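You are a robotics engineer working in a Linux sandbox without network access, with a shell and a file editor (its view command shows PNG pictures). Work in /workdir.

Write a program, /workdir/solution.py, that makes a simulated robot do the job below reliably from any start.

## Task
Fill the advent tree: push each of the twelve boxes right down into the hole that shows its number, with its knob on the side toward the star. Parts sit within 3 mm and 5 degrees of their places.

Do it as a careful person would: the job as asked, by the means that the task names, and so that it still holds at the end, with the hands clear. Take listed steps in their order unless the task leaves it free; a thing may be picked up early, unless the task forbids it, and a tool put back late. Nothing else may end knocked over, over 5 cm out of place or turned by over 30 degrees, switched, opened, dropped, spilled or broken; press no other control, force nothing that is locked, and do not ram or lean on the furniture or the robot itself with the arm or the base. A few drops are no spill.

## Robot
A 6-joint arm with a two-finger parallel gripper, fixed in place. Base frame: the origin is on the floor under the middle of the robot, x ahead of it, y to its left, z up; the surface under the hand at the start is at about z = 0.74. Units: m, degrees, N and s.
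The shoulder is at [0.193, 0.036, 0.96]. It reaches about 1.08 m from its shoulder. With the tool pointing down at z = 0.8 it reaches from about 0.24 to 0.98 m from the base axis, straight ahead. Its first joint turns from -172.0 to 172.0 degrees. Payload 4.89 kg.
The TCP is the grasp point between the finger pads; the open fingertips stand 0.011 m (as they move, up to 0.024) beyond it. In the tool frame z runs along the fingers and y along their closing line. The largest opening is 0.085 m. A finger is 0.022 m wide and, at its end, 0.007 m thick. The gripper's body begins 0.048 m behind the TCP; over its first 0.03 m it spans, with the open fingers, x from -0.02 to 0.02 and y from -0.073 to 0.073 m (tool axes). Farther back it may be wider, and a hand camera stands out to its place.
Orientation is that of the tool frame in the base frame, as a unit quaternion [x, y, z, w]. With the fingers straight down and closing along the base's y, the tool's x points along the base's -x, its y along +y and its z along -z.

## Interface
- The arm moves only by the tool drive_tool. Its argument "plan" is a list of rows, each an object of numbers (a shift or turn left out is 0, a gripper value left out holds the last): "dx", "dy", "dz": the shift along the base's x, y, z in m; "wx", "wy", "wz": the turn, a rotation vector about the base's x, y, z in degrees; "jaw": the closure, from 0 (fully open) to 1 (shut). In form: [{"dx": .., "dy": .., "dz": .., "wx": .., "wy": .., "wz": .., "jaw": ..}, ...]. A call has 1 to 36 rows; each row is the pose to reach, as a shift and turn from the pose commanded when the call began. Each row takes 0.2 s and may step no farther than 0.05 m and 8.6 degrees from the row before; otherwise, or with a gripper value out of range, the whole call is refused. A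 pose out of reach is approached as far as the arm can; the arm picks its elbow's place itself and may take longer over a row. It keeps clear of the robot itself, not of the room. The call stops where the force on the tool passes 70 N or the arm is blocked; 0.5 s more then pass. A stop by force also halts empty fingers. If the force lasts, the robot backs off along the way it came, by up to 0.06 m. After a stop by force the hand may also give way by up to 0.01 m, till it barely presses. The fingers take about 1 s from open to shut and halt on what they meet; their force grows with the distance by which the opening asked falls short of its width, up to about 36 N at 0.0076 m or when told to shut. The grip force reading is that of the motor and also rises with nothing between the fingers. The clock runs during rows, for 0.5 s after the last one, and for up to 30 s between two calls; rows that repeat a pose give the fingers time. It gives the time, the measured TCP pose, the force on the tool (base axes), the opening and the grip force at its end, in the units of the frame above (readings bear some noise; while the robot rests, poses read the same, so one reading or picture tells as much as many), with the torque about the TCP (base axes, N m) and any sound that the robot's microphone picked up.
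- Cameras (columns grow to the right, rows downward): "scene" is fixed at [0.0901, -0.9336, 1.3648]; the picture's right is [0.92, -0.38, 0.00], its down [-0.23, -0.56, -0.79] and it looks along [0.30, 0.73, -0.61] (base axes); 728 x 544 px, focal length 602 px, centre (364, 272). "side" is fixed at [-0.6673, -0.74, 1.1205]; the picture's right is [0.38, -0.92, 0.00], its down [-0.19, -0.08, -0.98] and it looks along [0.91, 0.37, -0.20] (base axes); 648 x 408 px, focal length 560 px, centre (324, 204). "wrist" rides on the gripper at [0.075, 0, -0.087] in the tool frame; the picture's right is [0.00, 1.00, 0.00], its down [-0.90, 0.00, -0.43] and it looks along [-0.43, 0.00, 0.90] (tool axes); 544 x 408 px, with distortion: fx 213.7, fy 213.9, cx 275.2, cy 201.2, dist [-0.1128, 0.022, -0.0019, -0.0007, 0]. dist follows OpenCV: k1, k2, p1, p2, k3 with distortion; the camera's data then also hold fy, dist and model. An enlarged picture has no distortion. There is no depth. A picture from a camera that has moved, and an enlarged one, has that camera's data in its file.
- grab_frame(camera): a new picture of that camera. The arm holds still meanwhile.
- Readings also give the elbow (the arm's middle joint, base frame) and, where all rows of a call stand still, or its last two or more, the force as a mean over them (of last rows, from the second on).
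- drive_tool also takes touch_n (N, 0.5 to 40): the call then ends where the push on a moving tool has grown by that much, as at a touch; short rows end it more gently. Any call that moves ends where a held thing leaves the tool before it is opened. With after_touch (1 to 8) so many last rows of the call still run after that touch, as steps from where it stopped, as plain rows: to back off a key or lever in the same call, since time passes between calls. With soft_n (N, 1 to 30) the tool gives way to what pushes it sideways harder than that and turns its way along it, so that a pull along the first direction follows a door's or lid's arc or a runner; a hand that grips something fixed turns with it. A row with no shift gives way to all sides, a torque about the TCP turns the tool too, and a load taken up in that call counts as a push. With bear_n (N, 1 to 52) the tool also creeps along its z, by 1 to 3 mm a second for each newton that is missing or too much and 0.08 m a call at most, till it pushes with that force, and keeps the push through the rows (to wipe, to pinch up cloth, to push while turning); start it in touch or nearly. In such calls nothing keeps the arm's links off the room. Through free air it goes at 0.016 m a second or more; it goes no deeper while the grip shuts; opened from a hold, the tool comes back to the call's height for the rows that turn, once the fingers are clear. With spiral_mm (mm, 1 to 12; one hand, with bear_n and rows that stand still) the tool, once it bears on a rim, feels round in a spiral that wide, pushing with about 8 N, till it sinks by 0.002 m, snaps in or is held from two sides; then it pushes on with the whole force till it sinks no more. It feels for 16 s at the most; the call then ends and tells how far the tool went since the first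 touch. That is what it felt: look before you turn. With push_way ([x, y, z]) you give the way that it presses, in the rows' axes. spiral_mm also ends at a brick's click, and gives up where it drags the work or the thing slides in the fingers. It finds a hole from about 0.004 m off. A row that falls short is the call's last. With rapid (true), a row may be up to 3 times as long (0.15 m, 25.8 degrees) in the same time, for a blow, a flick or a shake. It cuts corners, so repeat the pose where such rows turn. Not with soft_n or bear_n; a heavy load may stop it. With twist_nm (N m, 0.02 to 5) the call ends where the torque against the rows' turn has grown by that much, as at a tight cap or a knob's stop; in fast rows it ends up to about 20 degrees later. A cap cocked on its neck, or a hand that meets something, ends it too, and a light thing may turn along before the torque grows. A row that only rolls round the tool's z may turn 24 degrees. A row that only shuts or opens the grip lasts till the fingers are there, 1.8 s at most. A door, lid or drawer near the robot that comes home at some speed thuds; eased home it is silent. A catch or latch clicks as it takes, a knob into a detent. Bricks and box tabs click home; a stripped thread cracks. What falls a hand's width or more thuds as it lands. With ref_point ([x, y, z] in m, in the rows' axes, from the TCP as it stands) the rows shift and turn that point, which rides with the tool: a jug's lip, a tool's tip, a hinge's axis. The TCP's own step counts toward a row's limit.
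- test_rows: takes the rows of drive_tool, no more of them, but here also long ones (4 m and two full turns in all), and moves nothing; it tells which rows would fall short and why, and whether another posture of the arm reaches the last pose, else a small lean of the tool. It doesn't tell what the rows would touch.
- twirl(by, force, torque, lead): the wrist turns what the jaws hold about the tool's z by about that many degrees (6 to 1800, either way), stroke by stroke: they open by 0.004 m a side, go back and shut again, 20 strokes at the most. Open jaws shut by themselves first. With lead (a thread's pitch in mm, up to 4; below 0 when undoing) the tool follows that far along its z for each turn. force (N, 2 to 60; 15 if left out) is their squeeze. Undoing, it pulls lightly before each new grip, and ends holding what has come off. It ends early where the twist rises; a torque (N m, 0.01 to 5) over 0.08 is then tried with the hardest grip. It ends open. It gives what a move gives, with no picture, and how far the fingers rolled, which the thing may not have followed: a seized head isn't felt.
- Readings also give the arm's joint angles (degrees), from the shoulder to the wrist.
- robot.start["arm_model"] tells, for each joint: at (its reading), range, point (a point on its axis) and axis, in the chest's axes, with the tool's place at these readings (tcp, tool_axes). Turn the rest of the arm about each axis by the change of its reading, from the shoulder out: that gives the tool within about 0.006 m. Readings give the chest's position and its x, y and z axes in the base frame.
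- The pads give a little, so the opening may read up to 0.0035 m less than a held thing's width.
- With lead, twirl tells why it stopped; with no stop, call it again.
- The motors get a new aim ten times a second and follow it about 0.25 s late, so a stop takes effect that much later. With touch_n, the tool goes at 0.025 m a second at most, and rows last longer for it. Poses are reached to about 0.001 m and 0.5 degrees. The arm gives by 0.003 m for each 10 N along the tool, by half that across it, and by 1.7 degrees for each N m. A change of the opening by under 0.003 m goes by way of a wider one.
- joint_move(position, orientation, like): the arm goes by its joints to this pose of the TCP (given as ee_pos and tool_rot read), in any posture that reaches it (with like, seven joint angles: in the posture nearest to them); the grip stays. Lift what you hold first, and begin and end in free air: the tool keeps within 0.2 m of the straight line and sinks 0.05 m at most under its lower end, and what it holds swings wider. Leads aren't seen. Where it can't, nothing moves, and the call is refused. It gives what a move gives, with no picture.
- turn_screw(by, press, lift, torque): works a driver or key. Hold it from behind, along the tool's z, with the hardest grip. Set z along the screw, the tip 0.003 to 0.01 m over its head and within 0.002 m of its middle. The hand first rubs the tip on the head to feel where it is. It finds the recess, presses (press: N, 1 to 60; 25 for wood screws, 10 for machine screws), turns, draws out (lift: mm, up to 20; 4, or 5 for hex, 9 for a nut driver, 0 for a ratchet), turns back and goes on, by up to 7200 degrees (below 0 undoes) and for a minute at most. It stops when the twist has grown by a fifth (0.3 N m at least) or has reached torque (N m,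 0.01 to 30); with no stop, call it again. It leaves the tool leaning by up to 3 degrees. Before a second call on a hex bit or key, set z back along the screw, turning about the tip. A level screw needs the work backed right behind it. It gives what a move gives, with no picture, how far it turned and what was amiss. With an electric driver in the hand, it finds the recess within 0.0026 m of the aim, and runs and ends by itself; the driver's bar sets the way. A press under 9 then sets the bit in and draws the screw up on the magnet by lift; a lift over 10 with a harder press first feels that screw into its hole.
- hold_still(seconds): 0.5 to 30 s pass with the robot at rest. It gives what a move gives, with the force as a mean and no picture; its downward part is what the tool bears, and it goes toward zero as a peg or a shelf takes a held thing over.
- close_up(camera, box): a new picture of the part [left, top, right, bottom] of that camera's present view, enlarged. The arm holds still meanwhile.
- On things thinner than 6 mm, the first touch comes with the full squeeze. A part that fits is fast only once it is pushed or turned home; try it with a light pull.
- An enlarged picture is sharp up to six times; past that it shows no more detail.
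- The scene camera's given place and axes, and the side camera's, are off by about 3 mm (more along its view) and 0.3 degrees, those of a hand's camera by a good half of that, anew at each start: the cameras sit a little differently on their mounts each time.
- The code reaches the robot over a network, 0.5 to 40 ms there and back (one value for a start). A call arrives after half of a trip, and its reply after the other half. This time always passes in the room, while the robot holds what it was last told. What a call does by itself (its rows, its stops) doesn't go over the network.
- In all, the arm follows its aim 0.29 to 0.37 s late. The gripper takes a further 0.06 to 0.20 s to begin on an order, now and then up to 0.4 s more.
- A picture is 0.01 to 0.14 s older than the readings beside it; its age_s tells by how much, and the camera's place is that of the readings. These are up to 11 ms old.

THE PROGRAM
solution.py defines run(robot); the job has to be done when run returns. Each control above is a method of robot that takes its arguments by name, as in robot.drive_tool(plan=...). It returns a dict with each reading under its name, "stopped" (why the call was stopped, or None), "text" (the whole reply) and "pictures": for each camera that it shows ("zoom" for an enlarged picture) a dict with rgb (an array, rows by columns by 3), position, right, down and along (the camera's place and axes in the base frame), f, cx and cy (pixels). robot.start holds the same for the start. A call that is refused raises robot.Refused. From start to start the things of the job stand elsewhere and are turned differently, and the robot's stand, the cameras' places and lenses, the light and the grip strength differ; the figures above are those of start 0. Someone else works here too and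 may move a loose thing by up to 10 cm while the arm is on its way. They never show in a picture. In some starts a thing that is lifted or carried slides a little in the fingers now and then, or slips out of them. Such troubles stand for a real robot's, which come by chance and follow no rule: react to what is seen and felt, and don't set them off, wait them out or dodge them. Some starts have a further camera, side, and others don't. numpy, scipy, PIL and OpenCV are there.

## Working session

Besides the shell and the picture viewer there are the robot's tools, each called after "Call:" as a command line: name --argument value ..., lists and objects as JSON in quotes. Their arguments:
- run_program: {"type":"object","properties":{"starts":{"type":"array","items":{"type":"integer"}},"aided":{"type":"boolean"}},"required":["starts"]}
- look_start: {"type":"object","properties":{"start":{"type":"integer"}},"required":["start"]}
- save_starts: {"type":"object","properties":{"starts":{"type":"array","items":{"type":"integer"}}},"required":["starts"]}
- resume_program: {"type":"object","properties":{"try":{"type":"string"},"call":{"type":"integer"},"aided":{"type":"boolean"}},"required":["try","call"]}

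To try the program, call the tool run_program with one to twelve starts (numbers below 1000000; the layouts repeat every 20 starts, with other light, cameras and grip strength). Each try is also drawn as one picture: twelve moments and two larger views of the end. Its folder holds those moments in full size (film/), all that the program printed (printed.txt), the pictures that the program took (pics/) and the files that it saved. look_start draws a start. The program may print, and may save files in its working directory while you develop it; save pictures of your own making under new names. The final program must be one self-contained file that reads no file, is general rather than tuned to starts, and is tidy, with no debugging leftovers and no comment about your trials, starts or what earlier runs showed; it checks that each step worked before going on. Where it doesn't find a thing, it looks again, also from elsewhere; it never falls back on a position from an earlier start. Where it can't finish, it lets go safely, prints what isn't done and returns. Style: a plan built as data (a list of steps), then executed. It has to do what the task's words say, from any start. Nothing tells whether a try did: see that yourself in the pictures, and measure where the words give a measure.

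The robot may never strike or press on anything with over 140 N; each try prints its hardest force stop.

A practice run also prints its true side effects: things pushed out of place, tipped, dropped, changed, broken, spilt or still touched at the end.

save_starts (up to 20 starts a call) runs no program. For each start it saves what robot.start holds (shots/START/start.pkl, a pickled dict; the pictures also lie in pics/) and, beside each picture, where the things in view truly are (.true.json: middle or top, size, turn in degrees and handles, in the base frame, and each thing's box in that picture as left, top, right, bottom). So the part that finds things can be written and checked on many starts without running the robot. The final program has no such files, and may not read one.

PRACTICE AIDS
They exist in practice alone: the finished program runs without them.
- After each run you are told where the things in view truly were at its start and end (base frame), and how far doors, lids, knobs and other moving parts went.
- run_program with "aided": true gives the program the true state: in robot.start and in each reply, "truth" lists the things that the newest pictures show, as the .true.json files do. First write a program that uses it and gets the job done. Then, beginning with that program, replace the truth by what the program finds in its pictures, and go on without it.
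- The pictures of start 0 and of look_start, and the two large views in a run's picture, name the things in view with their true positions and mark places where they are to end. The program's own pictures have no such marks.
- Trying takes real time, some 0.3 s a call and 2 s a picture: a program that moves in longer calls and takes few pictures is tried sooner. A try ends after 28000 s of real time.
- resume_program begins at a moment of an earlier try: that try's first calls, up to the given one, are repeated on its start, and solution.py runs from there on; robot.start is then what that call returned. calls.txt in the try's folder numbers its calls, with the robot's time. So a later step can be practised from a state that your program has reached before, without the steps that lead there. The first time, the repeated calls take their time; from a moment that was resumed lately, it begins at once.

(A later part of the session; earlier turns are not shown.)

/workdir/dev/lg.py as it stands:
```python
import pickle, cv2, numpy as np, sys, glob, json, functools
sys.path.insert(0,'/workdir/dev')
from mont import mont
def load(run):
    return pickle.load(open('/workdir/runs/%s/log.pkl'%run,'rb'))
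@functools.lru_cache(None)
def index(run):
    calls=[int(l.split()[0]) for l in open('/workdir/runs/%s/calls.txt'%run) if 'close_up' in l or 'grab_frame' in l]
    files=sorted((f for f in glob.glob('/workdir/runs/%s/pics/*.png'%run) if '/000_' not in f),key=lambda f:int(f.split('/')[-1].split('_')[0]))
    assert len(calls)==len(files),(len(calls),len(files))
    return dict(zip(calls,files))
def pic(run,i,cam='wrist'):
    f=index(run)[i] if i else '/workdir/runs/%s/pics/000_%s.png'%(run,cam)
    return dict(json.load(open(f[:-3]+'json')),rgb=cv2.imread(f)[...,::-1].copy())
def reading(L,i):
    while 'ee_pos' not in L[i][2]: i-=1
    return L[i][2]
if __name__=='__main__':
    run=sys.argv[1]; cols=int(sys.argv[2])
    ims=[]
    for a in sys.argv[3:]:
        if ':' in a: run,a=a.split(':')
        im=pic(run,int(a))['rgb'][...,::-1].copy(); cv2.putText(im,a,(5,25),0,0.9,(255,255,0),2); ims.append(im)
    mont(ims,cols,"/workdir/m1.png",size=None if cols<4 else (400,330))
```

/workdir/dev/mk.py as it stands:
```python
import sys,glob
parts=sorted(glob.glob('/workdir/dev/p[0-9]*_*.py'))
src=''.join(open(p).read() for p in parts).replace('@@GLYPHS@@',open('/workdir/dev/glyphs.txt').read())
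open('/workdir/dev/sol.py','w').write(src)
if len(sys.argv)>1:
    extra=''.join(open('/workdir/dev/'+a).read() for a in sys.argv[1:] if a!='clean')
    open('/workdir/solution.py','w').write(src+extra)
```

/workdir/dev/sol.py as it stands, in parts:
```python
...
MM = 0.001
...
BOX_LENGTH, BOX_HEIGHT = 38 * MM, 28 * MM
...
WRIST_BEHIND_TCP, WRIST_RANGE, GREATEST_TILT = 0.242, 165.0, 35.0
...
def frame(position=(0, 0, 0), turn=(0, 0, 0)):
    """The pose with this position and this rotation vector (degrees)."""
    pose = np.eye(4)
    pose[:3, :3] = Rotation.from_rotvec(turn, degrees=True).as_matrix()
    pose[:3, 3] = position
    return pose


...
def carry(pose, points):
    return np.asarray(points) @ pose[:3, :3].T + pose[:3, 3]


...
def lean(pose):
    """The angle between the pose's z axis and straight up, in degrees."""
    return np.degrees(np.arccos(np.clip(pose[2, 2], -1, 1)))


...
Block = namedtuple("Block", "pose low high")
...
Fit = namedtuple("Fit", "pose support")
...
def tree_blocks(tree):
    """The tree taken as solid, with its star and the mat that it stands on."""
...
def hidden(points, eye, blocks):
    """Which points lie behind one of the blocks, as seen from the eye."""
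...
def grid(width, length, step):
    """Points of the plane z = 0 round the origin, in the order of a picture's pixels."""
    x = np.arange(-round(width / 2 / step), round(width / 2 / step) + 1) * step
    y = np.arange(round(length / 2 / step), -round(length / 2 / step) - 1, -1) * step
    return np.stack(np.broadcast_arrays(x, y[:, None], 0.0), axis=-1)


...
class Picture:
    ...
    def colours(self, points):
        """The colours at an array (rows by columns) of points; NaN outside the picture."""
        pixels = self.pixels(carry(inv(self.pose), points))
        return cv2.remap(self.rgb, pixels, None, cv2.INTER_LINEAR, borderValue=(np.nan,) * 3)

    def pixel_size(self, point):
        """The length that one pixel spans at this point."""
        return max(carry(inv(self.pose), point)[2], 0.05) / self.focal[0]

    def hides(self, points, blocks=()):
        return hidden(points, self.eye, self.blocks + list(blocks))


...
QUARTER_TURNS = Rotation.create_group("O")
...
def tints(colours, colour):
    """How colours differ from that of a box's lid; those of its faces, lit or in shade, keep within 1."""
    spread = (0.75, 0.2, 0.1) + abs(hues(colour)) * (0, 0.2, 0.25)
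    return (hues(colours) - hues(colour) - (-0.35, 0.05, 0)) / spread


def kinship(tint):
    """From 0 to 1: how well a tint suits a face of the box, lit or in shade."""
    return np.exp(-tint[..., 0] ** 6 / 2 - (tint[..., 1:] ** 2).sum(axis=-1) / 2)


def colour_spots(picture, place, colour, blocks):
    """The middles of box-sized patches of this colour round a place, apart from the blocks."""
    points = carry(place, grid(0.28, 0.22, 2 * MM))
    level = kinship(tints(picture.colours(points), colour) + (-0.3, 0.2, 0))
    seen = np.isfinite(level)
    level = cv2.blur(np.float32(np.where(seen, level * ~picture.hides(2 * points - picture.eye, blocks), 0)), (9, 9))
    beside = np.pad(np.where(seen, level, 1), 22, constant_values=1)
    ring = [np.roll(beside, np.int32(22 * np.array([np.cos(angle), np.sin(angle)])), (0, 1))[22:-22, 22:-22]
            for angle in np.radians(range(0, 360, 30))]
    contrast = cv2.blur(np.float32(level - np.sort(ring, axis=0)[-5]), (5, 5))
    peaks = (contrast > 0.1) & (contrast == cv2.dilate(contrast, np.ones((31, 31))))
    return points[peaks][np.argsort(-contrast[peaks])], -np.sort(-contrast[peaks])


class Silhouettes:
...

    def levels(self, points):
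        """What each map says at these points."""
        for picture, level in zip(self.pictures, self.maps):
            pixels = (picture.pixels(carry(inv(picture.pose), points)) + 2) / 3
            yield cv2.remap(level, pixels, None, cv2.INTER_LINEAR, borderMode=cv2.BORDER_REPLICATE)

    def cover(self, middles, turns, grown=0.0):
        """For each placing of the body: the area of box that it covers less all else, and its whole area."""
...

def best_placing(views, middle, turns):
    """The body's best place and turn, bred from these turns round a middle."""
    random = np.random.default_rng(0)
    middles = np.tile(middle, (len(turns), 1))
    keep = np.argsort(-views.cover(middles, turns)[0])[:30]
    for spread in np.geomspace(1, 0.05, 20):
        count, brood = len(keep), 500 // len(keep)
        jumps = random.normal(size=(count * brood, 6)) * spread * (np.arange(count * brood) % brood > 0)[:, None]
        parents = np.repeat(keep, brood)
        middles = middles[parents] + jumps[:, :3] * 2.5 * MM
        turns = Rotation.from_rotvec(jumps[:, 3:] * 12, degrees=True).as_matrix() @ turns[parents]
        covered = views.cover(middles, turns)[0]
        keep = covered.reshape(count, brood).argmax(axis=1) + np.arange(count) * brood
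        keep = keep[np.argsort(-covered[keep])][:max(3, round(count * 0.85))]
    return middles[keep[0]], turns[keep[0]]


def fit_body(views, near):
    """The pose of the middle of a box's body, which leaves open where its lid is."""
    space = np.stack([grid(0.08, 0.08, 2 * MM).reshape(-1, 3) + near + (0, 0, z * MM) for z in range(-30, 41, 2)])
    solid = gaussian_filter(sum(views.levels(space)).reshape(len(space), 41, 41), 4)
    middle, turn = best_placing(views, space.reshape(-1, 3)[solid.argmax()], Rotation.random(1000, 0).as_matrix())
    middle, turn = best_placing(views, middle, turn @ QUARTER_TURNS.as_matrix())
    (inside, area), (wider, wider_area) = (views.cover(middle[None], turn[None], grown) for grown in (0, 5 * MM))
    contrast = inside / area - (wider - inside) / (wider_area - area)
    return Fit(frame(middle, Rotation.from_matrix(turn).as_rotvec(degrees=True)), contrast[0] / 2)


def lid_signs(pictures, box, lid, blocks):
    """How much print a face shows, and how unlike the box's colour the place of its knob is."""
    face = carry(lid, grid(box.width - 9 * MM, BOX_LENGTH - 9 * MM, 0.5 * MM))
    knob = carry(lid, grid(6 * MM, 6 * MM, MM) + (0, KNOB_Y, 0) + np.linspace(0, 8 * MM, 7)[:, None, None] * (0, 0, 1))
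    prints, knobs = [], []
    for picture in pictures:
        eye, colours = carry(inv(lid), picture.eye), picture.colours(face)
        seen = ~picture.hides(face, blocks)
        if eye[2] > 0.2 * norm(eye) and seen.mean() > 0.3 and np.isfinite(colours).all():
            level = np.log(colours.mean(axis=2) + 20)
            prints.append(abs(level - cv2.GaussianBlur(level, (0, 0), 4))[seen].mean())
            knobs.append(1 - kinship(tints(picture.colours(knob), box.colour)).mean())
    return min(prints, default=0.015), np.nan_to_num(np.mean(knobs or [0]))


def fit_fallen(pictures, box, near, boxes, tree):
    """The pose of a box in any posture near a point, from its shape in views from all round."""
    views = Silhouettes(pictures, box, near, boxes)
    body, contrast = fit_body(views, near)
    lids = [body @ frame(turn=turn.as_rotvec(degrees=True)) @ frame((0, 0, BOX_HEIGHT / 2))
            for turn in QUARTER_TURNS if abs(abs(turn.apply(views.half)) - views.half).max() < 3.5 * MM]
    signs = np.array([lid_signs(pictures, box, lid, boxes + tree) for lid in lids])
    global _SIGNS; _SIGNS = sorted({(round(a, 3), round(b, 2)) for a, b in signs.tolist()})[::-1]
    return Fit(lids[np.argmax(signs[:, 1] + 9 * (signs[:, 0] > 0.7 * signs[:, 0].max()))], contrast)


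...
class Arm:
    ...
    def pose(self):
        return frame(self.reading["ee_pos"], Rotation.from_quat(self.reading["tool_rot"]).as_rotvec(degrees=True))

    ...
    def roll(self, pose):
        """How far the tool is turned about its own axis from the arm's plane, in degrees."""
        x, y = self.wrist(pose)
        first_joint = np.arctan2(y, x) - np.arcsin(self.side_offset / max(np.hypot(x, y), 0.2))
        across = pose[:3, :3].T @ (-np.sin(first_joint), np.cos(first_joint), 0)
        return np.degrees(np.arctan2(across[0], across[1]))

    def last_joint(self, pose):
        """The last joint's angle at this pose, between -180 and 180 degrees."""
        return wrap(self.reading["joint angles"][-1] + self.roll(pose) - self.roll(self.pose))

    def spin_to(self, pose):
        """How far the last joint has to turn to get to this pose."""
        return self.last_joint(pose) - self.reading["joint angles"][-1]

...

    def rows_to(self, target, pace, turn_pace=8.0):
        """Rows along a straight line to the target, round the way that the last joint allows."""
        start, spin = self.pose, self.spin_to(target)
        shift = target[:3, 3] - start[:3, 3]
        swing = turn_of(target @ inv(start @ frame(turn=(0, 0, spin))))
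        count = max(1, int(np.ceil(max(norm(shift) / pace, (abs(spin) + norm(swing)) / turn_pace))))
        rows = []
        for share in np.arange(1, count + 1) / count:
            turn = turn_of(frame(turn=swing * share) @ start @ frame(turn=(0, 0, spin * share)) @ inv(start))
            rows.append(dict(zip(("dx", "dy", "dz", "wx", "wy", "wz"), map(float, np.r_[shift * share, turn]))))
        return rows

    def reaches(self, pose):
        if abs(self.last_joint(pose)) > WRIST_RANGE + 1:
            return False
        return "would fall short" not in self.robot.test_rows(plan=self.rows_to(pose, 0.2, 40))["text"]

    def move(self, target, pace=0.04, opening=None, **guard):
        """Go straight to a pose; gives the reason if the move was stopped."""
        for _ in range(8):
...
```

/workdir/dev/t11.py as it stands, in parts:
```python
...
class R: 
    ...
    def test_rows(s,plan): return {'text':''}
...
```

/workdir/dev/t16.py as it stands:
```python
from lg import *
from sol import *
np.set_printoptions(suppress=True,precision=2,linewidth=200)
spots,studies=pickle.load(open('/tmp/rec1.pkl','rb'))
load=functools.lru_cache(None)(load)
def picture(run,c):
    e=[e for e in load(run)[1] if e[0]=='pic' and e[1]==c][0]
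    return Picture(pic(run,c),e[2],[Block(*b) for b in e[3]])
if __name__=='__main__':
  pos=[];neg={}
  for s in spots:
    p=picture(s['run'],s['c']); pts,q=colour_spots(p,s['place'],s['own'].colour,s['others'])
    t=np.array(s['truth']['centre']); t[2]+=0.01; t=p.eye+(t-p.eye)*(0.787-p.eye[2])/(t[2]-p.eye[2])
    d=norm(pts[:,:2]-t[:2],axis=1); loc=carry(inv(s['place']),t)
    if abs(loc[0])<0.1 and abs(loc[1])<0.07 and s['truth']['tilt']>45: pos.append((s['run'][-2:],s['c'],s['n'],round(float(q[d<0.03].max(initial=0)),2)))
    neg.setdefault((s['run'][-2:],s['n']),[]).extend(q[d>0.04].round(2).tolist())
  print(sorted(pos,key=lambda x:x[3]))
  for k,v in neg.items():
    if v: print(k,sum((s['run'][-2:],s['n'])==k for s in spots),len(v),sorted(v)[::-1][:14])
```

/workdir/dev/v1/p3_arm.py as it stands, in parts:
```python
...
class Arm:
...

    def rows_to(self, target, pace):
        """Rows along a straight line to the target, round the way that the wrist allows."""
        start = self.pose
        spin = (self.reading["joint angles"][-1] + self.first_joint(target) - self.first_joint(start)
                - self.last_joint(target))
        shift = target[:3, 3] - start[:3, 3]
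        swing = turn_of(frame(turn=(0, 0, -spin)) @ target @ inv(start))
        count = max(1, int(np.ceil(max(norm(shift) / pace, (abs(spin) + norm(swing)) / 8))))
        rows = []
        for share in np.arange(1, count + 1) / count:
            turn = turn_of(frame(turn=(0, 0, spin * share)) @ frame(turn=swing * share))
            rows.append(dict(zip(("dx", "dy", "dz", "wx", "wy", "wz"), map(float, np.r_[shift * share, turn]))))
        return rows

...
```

```bash
cd /workdir/dev; python3 - <<'E'
s=open('p3_arm.py').read()
s=s.replace('''    def reaches(self, pose):
        if abs(self.last_joint(pose)) > WRIST_RANGE + 1:
            return False
        return "would fall short" not in self.robot.test_rows(plan=self.rows_to(pose, 0.2, 40))["text"]
''','''    def reaches(self, pose):
        """Whether the last joint can turn as this pose needs, and the other joints can bring the tool there."""
        if abs(self.last_joint(pose)) > WRIST_RANGE + 1:
            return False
        rows = self.rows_to(pose @ frame(turn=(0, 0, -self.spin_to(pose))), pace=0.1)
        return "would fall short" not in self.robot.test_rows(plan=rows)["text"]
''').replace('def rows_to(self, target, pace, turn_pace=8.0):','def rows_to(self, target, pace):').replace('norm(swing)) / turn_pace','norm(swing)) / 8')
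open('p3_arm.py','w').write(s)

s=open('p2b_shape.py').read()
a=s.index('def colour_spots('); b=s.index('    def levels(')
s=s[:a]+'''def lit_kinship(colours, colour):
    """The same for a face that is lit from above, as the lid was."""
    return kinship(tints(colours, colour) - tints(colour, colour))


def colour_spots(picture, place, colour, blocks):
    """The middles of box-sized patches of this colour round a place, apart from the blocks."""
    points, reach = carry(place, grid(0.28, 0.22, 2 * MM)), 22
    level = lit_kinship(picture.colours(points), colour)
    seen = np.isfinite(level)
    level = cv2.blur(np.float32(np.where(seen, level * ~picture.hides(2 * points - picture.eye, blocks), 0)), (9, 9))
    beside = np.pad(np.where(seen, level, 1), reach, constant_values=1)
    ring = [np.roll(beside, (round(reach * np.cos(angle)), round(reach * np.sin(angle))), (0, 1))
            for angle in np.radians(range(0, 360, 30))]
    contrast = cv2.blur(np.float32(level - np.sort(ring, axis=0)[-5, reach:-reach, reach:-reach]), (5, 5))
    peaks = (contrast > 0.3) & (contrast == cv2.dilate(contrast, np.ones((31, 31))))
    return points[peaks][np.argsort(-contrast[peaks])]


def frequency(bins, sample):
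    """For each pixel, how frequent its colour is among the pixels of the sample."""
    counts = np.bincount(bins[sample], minlength=64 ** 3).reshape((64,) * 3) / max(sample.sum(), 1)
    return gaussian_filter(counts, 1).ravel()[bins] * 4000


def silhouette(picture, box, middle, body, blocks):
    """A map at a third of the picture's size, from -1 to 1, of where it shows a box.

    The colours round about count against it; those within a guess of the body's pose, if any, for it.
    """
    small = cv2.resize(picture.rgb, None, fx=1 / 3, fy=1 / 3, interpolation=cv2.INTER_AREA)
    pixels = np.dstack(np.indices(small.shape[:2])[::-1]) * 3 + 1
    rays = np.dstack([(pixels - picture.centre) / picture.focal, np.ones(small.shape[:2])])
    rays = rays / norm(rays, axis=2, keepdims=True) @ picture.pose[:3, :3].T
    tint, free = tints(small, box.colour), ~picture.hides(picture.eye + rays, blocks)
    bins = np.ravel_multi_index(np.moveaxis(np.int32(tint * 8 + 32), -1, 0), (64,) * 3, mode="clip")
    own, off_middle = kinship(tint), norm(np.cross(middle - picture.eye, rays), axis=2)
    around = off_middle > 0.05
    if body is not None:
        half = half_size(box)
        inside, near = (hidden(picture.eye + rays, picture.eye, [Block(body, -half - margin, half + margin)])
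                        for margin in (-2 * MM, 4 * MM))
        own, around = own / 2 + frequency(bins, inside & free) * (own > 0.03) / 2, ~near & (off_middle < 0.06)
    level = 2 * own / (own + 0.15 + frequency(bins, around & free)) - 1
    level = np.float32(np.where(free, level, np.minimum(level, 0)))
    size = 2 * round(0.8 * MM / (3 * picture.pixel_size(middle))) + 1
    level = cv2.morphologyEx(level, cv2.MORPH_CLOSE, np.ones((size, size)))
    level[binary_fill_holes(level > 0.3) & (level < 0.3)] = 0.6
    return np.pad(level, 1, constant_values=-0.2)


def half_size(box):
    return np.array([box.width, BOX_LENGTH, BOX_HEIGHT]) / 2


class Silhouettes:
    """Where a box shows in several pictures of the place where it lies."""

    def __init__(self, pictures, box, middle, body, blocks):
        self.pictures, self.half = pictures, half_size(box)
        self.maps = [silhouette(picture, box, middle, body, blocks) for picture in pictures]

'''+s[b:]
a=s.index('def best_placing('); b=s.index('def lid_signs(')
s=s[:a]+'''def best_placing(views, middle, turns):
    """The best pose of the middle of the body, bred from these turns round a point."""
    random = np.random.default_rng(0)
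    middles = np.tile(middle, (len(turns), 1))
    keep = np.argsort(-views.cover(middles, turns)[0])[:30]
    for spread in np.geomspace(1, 0.05, 20):
        count, brood = len(keep), 500 // len(keep)
        jumps = random.normal(size=(count * brood, 6)) * spread * (np.arange(count * brood) % brood > 0)[:, None]
        parents = np.repeat(keep, brood)
        middles = middles[parents] + jumps[:, :3] * 2.5 * MM
        turns = Rotation.from_rotvec(jumps[:, 3:] * 12, degrees=True).as_matrix() @ turns[parents]
        covered = views.cover(middles, turns)[0]
        keep = covered.reshape(count, brood).argmax(axis=1) + np.arange(count) * brood
        keep = keep[np.argsort(-covered[keep])][:max(3, round(count * 0.85))]
    return frame(middles[keep[0]], Rotation.from_matrix(turns[keep[0]]).as_rotvec(degrees=True))


def fit_body(pictures, box, near, blocks):
    """The pose of the middle of a box's body, which leaves open where its lid is, and how it stands out."""
    first = views = Silhouettes(pictures, box, near, None, blocks)
    space = np.stack([grid(0.08, 0.08, 2 * MM) + near + (0, 0, z * MM) for z in range(-30, 51, 2)])
    solid = gaussian_filter(sum(views.levels(space.reshape(len(space), -1, 3))).reshape(space.shape[:3]), 4)
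    any_turns = Rotation.random(1000, 0).as_matrix()
    body = best_placing(views, space.reshape(-1, 3)[solid.argmax()], any_turns)
    for turns in (any_turns, QUARTER_TURNS.as_matrix()):
        views = Silhouettes(pictures, box, body[:3, 3], body, blocks)
        body = best_placing(views, body[:3, 3], body[:3, :3] @ turns)
    global _Q; _Q = []
    for v in (first, views):
        (inside, area), (wider, wider_area) = (v.cover(body[None, :3, 3], body[None, :3, :3], grown) for grown in (0, 5 * MM))
        _Q.append(round(float((inside / area - (wider - inside) / (wider_area - area))[0] / 2), 2))
    global _V; _V = views
    return Fit(body, _Q[0])


'''+s[b:]
a=s.index('def fit_fallen(')
s=s[:a]+'''def fit_fallen(pictures, box, near, alike, blocks):
    """The pose of a box in any posture near a point, from its shape in views from all round.

    It lies among blocks that may hide it, some of which are alike in colour.
    """
    body, contrast = fit_body(pictures, box, near, alike)
    lids = [body @ frame(turn=turn.as_rotvec(degrees=True)) @ frame((0, 0, BOX_HEIGHT / 2)) for turn in QUARTER_TURNS
            if abs(abs(turn.apply(half_size(box))) - half_size(box)).max() < 3.5 * MM]
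    prints, knobs = np.array([lid_signs(pictures, box, lid, blocks) for lid in lids]).T
    global _SIGNS; _SIGNS = sorted({(round(a, 3), round(b, 2)) for a, b in zip(prints.tolist(), knobs.tolist())})[::-1]
    return Fit(lids[np.argmax(np.where(prints > 0.7 * prints.max(), knobs, -1))], contrast)
'''
open('p2b_shape.py','w').write(s)
E
python3 mk.py
cat > t17.py <<'E'
from t16 import *
import sol,time
neg=[]
def alike(s):
    out=[]
    col={1:'r',2:'g',3:'c',4:'k',5:'g',6:'r',7:'c',8:'g',9:'c',10:'k',11:'r',12:'k'}
    return s['others']
for i,s in enumerate(studies):
    t=np.array(s['truth']['centre']); real=norm(t[:2]-s['near'][:2])<0.04
    if (not real and (i%3 or len(sys.argv)>1)) or (sys.argv[1:] and str(i) not in sys.argv[1:]): continue
    ps=[picture(s['run'],c) for c in s['calls']]; t0=time.time()
    f=fit_fallen(ps,s['own'],s['near'],alike(s),s['others']+tree_blocks(s['tree']))
    if real: print(i,s['run'][-2:],s['n'],s['calls'][-1],'q',sol._Q,'lean %.0f/%d'%(lean(f.pose),s['truth']['tilt']),((carry(f.pose,(0,0,-0.007))-t)*1000).round(1),'%.0fs'%(time.time()-t0),flush=True)
    else: neg.append((*sol._Q,s['n'],i))
print(sorted(neg)[::-1][:8]); print(sorted(neg,key=lambda x:-x[1])[:8])
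E
python3 t17.py; python3 lg.py 010_start25 2 356 369 2>&1 | tail -1; grep -n "#35[5-9]" ../runs/010_start25/printed.txt | cut -c1-200
```

```text
0 25 1 146 q [0.8, 1.15] lean 91/90 [0.5 0.4 1.4] 9s
1 25 3 244 q [0.83, 1.07] lean 150/149 [-0.4 -0.4  1. ] 8s
2 25 3 258 q [0.81, 1.07] lean 149/149 [-0.5 -0.4  0.3] 8s
3 25 3 285 q [0.9, 1.18] lean 141/140 [0.6 0.1 0.9] 11s
4 25 3 317 q [0.91, 1.18] lean 90/90 [0.4 0.4 1.5] 9s
6 25 6 498 q [0.88, 1.05] lean 92/90 [0.3 1.1 0.7] 7s
7 25 7 571 q [0.86, 1.06] lean 80/80 [0.8 0.2 1.9] 6s
8 25 8 655 q [0.72, 1.04] lean 91/90 [0.2 0.8 1.1] 7s
9 25 9 717 q [0.46, 0.65] lean 67/90 [ 5.4  3.9 -5.1] 7s
58 25 11 1441 q [1.08, 1.25] lean 149/149 [ 0.  -0.3  1.2] 12s
59 25 11 1469 q [0.97, 1.12] lean 90/90 [0.1 0.4 1.4] 10s
60 25 12 1531 q [0.76, 1.16] lean 89/90 [ 0.3 -0.2  1. ] 9s
61 25 9 1591 q [0.59, 0.74] lean 76/90 [ 4.9 12.5 -1.2] 10s
62 25 9 1616 q [0.67, 1.08] lean 89/90 [ 0.1 -0.3  1.9] 10s
63 26 4 180 q [0.91, 1.16] lean 90/90 [-0.3  0.8  0.4] 11s
64 26 6 323 q [0.9, 1.04] lean 89/90 [-0.1  0.7  0.6] 12s
65 26 7 389 q [1.12, 1.35] lean 152/149 [ 0.2  1.5 -0.4] 12s
66 26 7 417 q [0.82, 1.06] lean 89/90 [-0.2  0.6  1. ] 10s
67 26 12 685 q [0.91, 1.12] lean 90/90 [0.4 0.8 0.4] 7s
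68 28 2 117 q [0.84, 1.08] lean 90/90 [0.4 1.  1.3] 9s
69 28 5 286 q [0.91, 1.2] lean 148/148 [-0.3  0.1 -0.3] 8s
70 28 5 315 q [0.94, 1.15] lean 90/90 [0.3 0.2 1.5] 9s
101 28 9 994 q [0.74, 0.98] lean 90/90 [0.3 0.6 2.3] 9s
102 28 11 1132 q [0.9, 1.09] lean 90/90 [0.3 0.9 1.9] 8s
[(0.27, 0.28, 9, 15), (0.21, 0.51, 7, 87), (0.19, 0.32, 9, 24), (0.14, 0.42, 9, 51), (0.13, 0.38, 9, 42), (0.13, 0.38, 7, 84), (0.13, 0.17, 6, 108), (0.1, 0.37, 9, 36)]
[(0.21, 0.51, 7, 87), (0.14, 0.42, 9, 51), (-0.04, 0.4, 7, 81), (0.13, 0.38, 9, 42), (0.13, 0.38, 7, 84), (0.1, 0.37, 9, 36), (0.07, 0.36, 9, 33), (0.1, 0.34, 9, 30)]
123:   #356 saw 6:[ 397. -323.  777.] l0 h-52 s0.97
124:   #358 saw 6:[ 397. -323.  777.] l1 h-51 s0.97
```

View /workdir/m1.png

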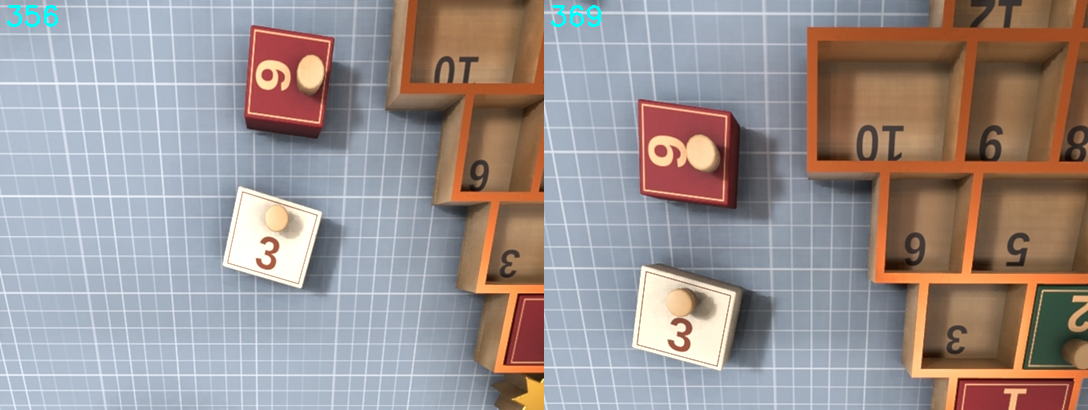

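```bash
cd /workdir/dev; ls -la; wc -l p*.py; cat mk.py; cat trace.py; cat x3.py
```

```text
total 64864
drwxr-xr-x 3 agent agent     4096 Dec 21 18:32 .
drwxr-xr-x 7 agent agent     4096 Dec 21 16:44 ..
-rw-r--r-- 1 agent agent     1048 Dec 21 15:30 a1.py
-rw-r--r-- 1 agent agent     1088 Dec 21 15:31 a2.py
-rw-r--r-- 1 agent agent      856 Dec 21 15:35 a3.py
-rw-r--r-- 1 agent agent     2094 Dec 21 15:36 a4.py
-rw-r--r-- 1 agent agent     1989 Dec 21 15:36 a5.py
-rw-r--r-- 1 agent agent      596 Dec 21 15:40 a6.py
-rw-r--r-- 1 agent agent     1173 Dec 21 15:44 a7.py
-rw-r--r-- 1 agent agent     2048 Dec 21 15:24 base.py
-rw-r--r-- 1 agent agent     9093 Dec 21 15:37 base2.py
-rw-r--r-- 1 agent agent 24222310 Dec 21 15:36 bobs.pkl
-rw-r--r-- 1 agent agent 24222344 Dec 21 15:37 bobs2.pkl
-rw-r--r-- 1 agent agent     4821 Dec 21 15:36 geo.py
-rw-r--r-- 1 agent agent  2485214 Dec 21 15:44 glyphs.pkl
-rw-r--r-- 1 agent agent     1416 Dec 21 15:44 glyphs.txt
-rw-r--r-- 1 agent agent     1189 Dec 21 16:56 lg.py
-rw-r--r-- 1 agent agent      376 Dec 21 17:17 mk.py
-rw-r--r-- 1 agent agent      602 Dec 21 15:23 mont.py
-rw-r--r-- 1 agent agent    10900 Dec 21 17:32 p1_model.py
-rw-r--r-- 1 agent agent    16412 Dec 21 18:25 p2_vision.py
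-rw-r--r-- 1 agent agent     9284 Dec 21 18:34 p2b_shape.py
-rw-r--r-- 1 agent agent     5302 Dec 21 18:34 p3_arm.py
-rw-r--r-- 1 agent agent    22879 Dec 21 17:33 p4_job.py
-rw-r--r-- 1 agent agent    66183 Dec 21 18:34 sol.py
-rw-r--r-- 1 agent agent      719 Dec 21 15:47 t1.py
-rw-r--r-- 1 agent agent      919 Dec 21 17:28 t10.py
-rw-r--r-- 1 agent agent      663 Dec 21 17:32 t11.py
-rw-r--r-- 1 agent agent      339 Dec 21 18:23 t12.py
-rw-r--r-- 1 agent agent     1069 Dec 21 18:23 t13.py
-rw-r--r-- 1 agent agent      550 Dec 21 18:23 t14.py
-rw-r--r-- 1 agent agent     2396 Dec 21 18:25 t15.py
-rw-r--r-- 1 agent agent     1043 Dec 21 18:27 t16.py
-rw-r--r-- 1 agent agent      848 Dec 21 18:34 t17.py
-rw-r--r-- 1 agent agent     1429 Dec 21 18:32 t18.py
-rw-r--r-- 1 agent agent      876 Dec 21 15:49 t2.py
-rw-r--r-- 1 agent agent     1184 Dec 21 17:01 t3.py
-rw-r--r-- 1 agent agent      662 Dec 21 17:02 t4.py
-rw-r--r-- 1 agent agent      511 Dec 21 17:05 t5.py
-rw-r--r-- 1 agent agent      419 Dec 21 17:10 t6.py
-rw-r--r-- 1 agent agent      380 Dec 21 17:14 t7.py
-rw-r--r-- 1 agent agent     1231 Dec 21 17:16 t8.py
-rw-r--r-- 1 agent agent     2099 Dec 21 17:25 t9.py
-rw-r--r-- 1 agent agent 15161792 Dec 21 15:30 tobs.pkl
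-rw-r--r-- 1 agent agent     4206 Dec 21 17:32 trace.py
drwxr-xr-x 2 agent agent     4096 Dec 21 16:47 v1
-rw-r--r-- 1 agent agent     2875 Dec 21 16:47 x1.py
-rw-r--r-- 1 agent agent     1266 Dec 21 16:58 x2.py
-rw-r--r-- 1 agent agent     1235 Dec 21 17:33 x3.py
  288 p1_model.py
  302 p2_vision.py
  168 p2b_shape.py
  112 p3_arm.py
  468 p4_job.py
 1338 total
import sys,glob
parts=sorted(glob.glob('/workdir/dev/p[0-9]*_*.py'))
src=''.join(open(p).read() for p in parts).replace('@@GLYPHS@@',open('/workdir/dev/glyphs.txt').read())
open('/workdir/dev/sol.py','w').write(src)
if len(sys.argv)>1:
    extra=''.join(open('/workdir/dev/'+a).read() for a in sys.argv[1:] if a!='clean')
    open('/workdir/solution.py','w').write(src+extra)


# ==== development tracing ====
import pickle, time, traceback
np.set_printoptions(suppress=True, linewidth=200, precision=2)
_LOG = []
_EV = []
def _s(M): return str(np.r_[M[:3,3]*1000, turn_of(M)])
def _n(): return '#%d' % (len(_LOG)-1)
class _Rec:
    def __init__(s, r): s.r = r; s.start = r.start; s.Refused = r.Refused; _LOG.append(('start', {}, s._strip(r.start)))
    def _strip(s, rep):
        rep = dict(rep)
        if rep.get('pictures'):
            rep['pictures'] = {c: dict(p, rgb=None) for c, p in rep['pictures'].items()}
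        return rep
    def __getattr__(s, name):
        def call(**k):
            rep = getattr(s.r, name)(**k); _LOG.append((name, k, s._strip(rep)))
            for p in (rep.get('pictures') or {}).values(): p['call'] = len(_LOG)-1
            if 'ee_pos' in rep:
                tail = [l for l in rep['text'][rep['text'].find('chest axes'):].split('\n')[1:] if l != rep['stopped'] and 'truth' not in l[:8]]
                tail += [l for l in rep['text'].split('\n') if 'sound' in l or 'hear' in l]
                if rep['stopped'] or tail or abs(np.array(rep['force'])).max() > 4:
                    why = (rep['stopped'] or '').split(';')[0].replace('the force on the tool changed by as much as was asked', 'TOUCH')
                    print('   %s t=%s' % (_n(), rep['t']), why, [t[:150] for t in tail] or '', 'F', rep['force'], 'gap', rep['finger_gap'], rep['ee_pos'])
            return rep
        return call
def _wrap(cls, name, after):
    if not hasattr(cls, name): return
    f = getattr(cls, name)
    def g(self, *a, **k):
        r = f(self, *a, **k); after(self, r, *a); return r
    setattr(cls, name, g)
_t0 = time.time()
def _pic(p, r, data, mount=np.eye(4), blocks=()):
    p.call = data.get('call', 0); _EV.append(('pic', p.call, mount, [tuple(b) for b in blocks]))
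_wrap(Picture, '__init__', _pic)
_wrap(Job, 'find_tree', lambda j, r: print(_n(), 'tree', _s(j.tree)))
_wrap(Job, 'calibrate', lambda j, r: print(_n(), 'mount', _s(j.arm.mount), 'tree', _s(j.tree)))
_wrap(Job, 'read_holes', lambda j, r: print(_n(), 'holes', [HOLES.index(j.holes[n])+1 for n in NUMBERS]))
_wrap(Job, 'note', lambda j, r, bs: bs and print('  ', _n(), 'saw', ' '.join('%d:%s l%.0f h%.0f s%.2f' % (b.number, (b.pose[:3,3]*1000).round(), lean(b.pose), heading(b.pose), b.score) for b in bs)))
_wrap(Job, 'pick', lambda j, r, n: j.held and print(_n(), 'picked', n, 't', j.arm.reading['t'], 'real %.0f' % (time.time()-_t0), 'q6', j.arm.reading['joint angles'][-1], 'gap', j.arm.gap, 'hand', _s(KNOB_GRIP @ j.held.pose)))
_wrap(Job, 'see_hole', lambda j, r, n: print('  ', _n(), 'rel', None if r[1] is None else _s(inv(r[1]) @ r[0]), 'hand', _s(KNOB_GRIP @ j.held.pose), 's%.2f' % j.held.score, 'tree', (j.tree[:2,3]*1000).round(1), '%.2f' % heading(j.tree), 'sup %.2f' % _sup[0]))
_wrap(Job, 'study', lambda j, r, n, spot: print(_n(), 'studied', n, (spot*1000).round(), n in j.located, 'l%.0f' % lean(j.boxes[n].pose), (carry(j.boxes[n].pose, (0, 0, -0.007))*1000).round(), 's%.2f' % j.boxes[n].score))
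_wrap(Job, 'first_in_reach', lambda j, r, o, what: print(_n(), what, len(o), 'best %.3f' % max(x[0] for x in o), 'chosen %.3f' % [x[0] for x in o if x[1] is r[0]][0], (r[0][:3,3]*1000).round(), 'z', r[0][:3,2], 'x', r[0][:3,0], r[1:]))
_wrap(Job, 'take', lambda j, r, box, grip, span: (tilt(j.held.pose) > 3 or span > 0.02) and print(_n(), 'took', span, j.arm.gap, 'phi %.0f' % tilt(j.held.pose)))
_wrap(Job, 'set_down', lambda j, r: print(_n(), 'set down'))
_ff = fit_fallen
def fit_fallen(*a):
    r = _ff(*a); print(_n(), 'shape q %.2f' % r.support, _SIGNS[:4]); return r
_wrap(Job, 'inspect', lambda j, r: print(_n(), 'seated', sorted(j.seated)))
_sup = [0]
_ft = fit_tree
def fit_tree(picture, guess, blocks=(), *a, **k):
    r = _ft(picture, guess, blocks, *a, **k); _sup[0] = r.support
    _EV.append(('tree', picture.call, guess, [tuple(b) for b in blocks], a, k, tuple(r))); return r
_run = run
def run(robot):
    try:
        _run(_Rec(robot))
    except Exception:
        traceback.print_exc(); print(traceback.format_exc())
    finally:
        print('real %.0f s' % (time.time()-_t0))
        pickle.dump((_LOG, _EV), open('log.pkl', 'wb'))


# ==== experiment: drop each box once on its way ====
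_dropped = set()
_line_up = Job.line_up
_NAMES = 'zero one two three four five six seven eight nine ten eleven twelve'.split()
def _truth(n):
    return [(t['centre'], t['tilt']) for t in _LOG[-1][2].get('truth', []) if t['name'].split()[1] == _NAMES[n]]
def line_up(job, n):
    if n not in _dropped:
        _dropped.add(n); arm = job.arm
        rng = np.random.default_rng(int(abs(job.robot.start['ee_pos'][0]) * 1e4) + n)
        side = rng.choice([-1, 1]); y = rng.uniform(-0.07, 0.1)
        edge = max(h.x + h.width / 2 for h in HOLES if abs(h.y - y) < 0.023) + 0.004
        x = side * (edge + rng.uniform(-0.004, 0.012)) if rng.random() < 0.6 else rng.uniform(-edge, edge)
        spot = job.tree @ frame((x, y, 0), (0, 0, rng.uniform(-60, 60)))
        job.travel(at_height(arm.pose, job.travel_z))
        job.travel(arm.within_wrist_range(at_height(spot @ KNOB_GRIP, job.travel_z + 0.01)))
        arm.set_opening(KNOB_OPENING); job.robot.hold_still(seconds=1)
        raise Trouble('INDUCED DROP')
    return _line_up(job, n)
Job.line_up = line_up
_study = Job.study
def study(job, n, spot):
    _study(job, n, spot); print('TRUTH', n, _truth(n))
Job.study = study
```

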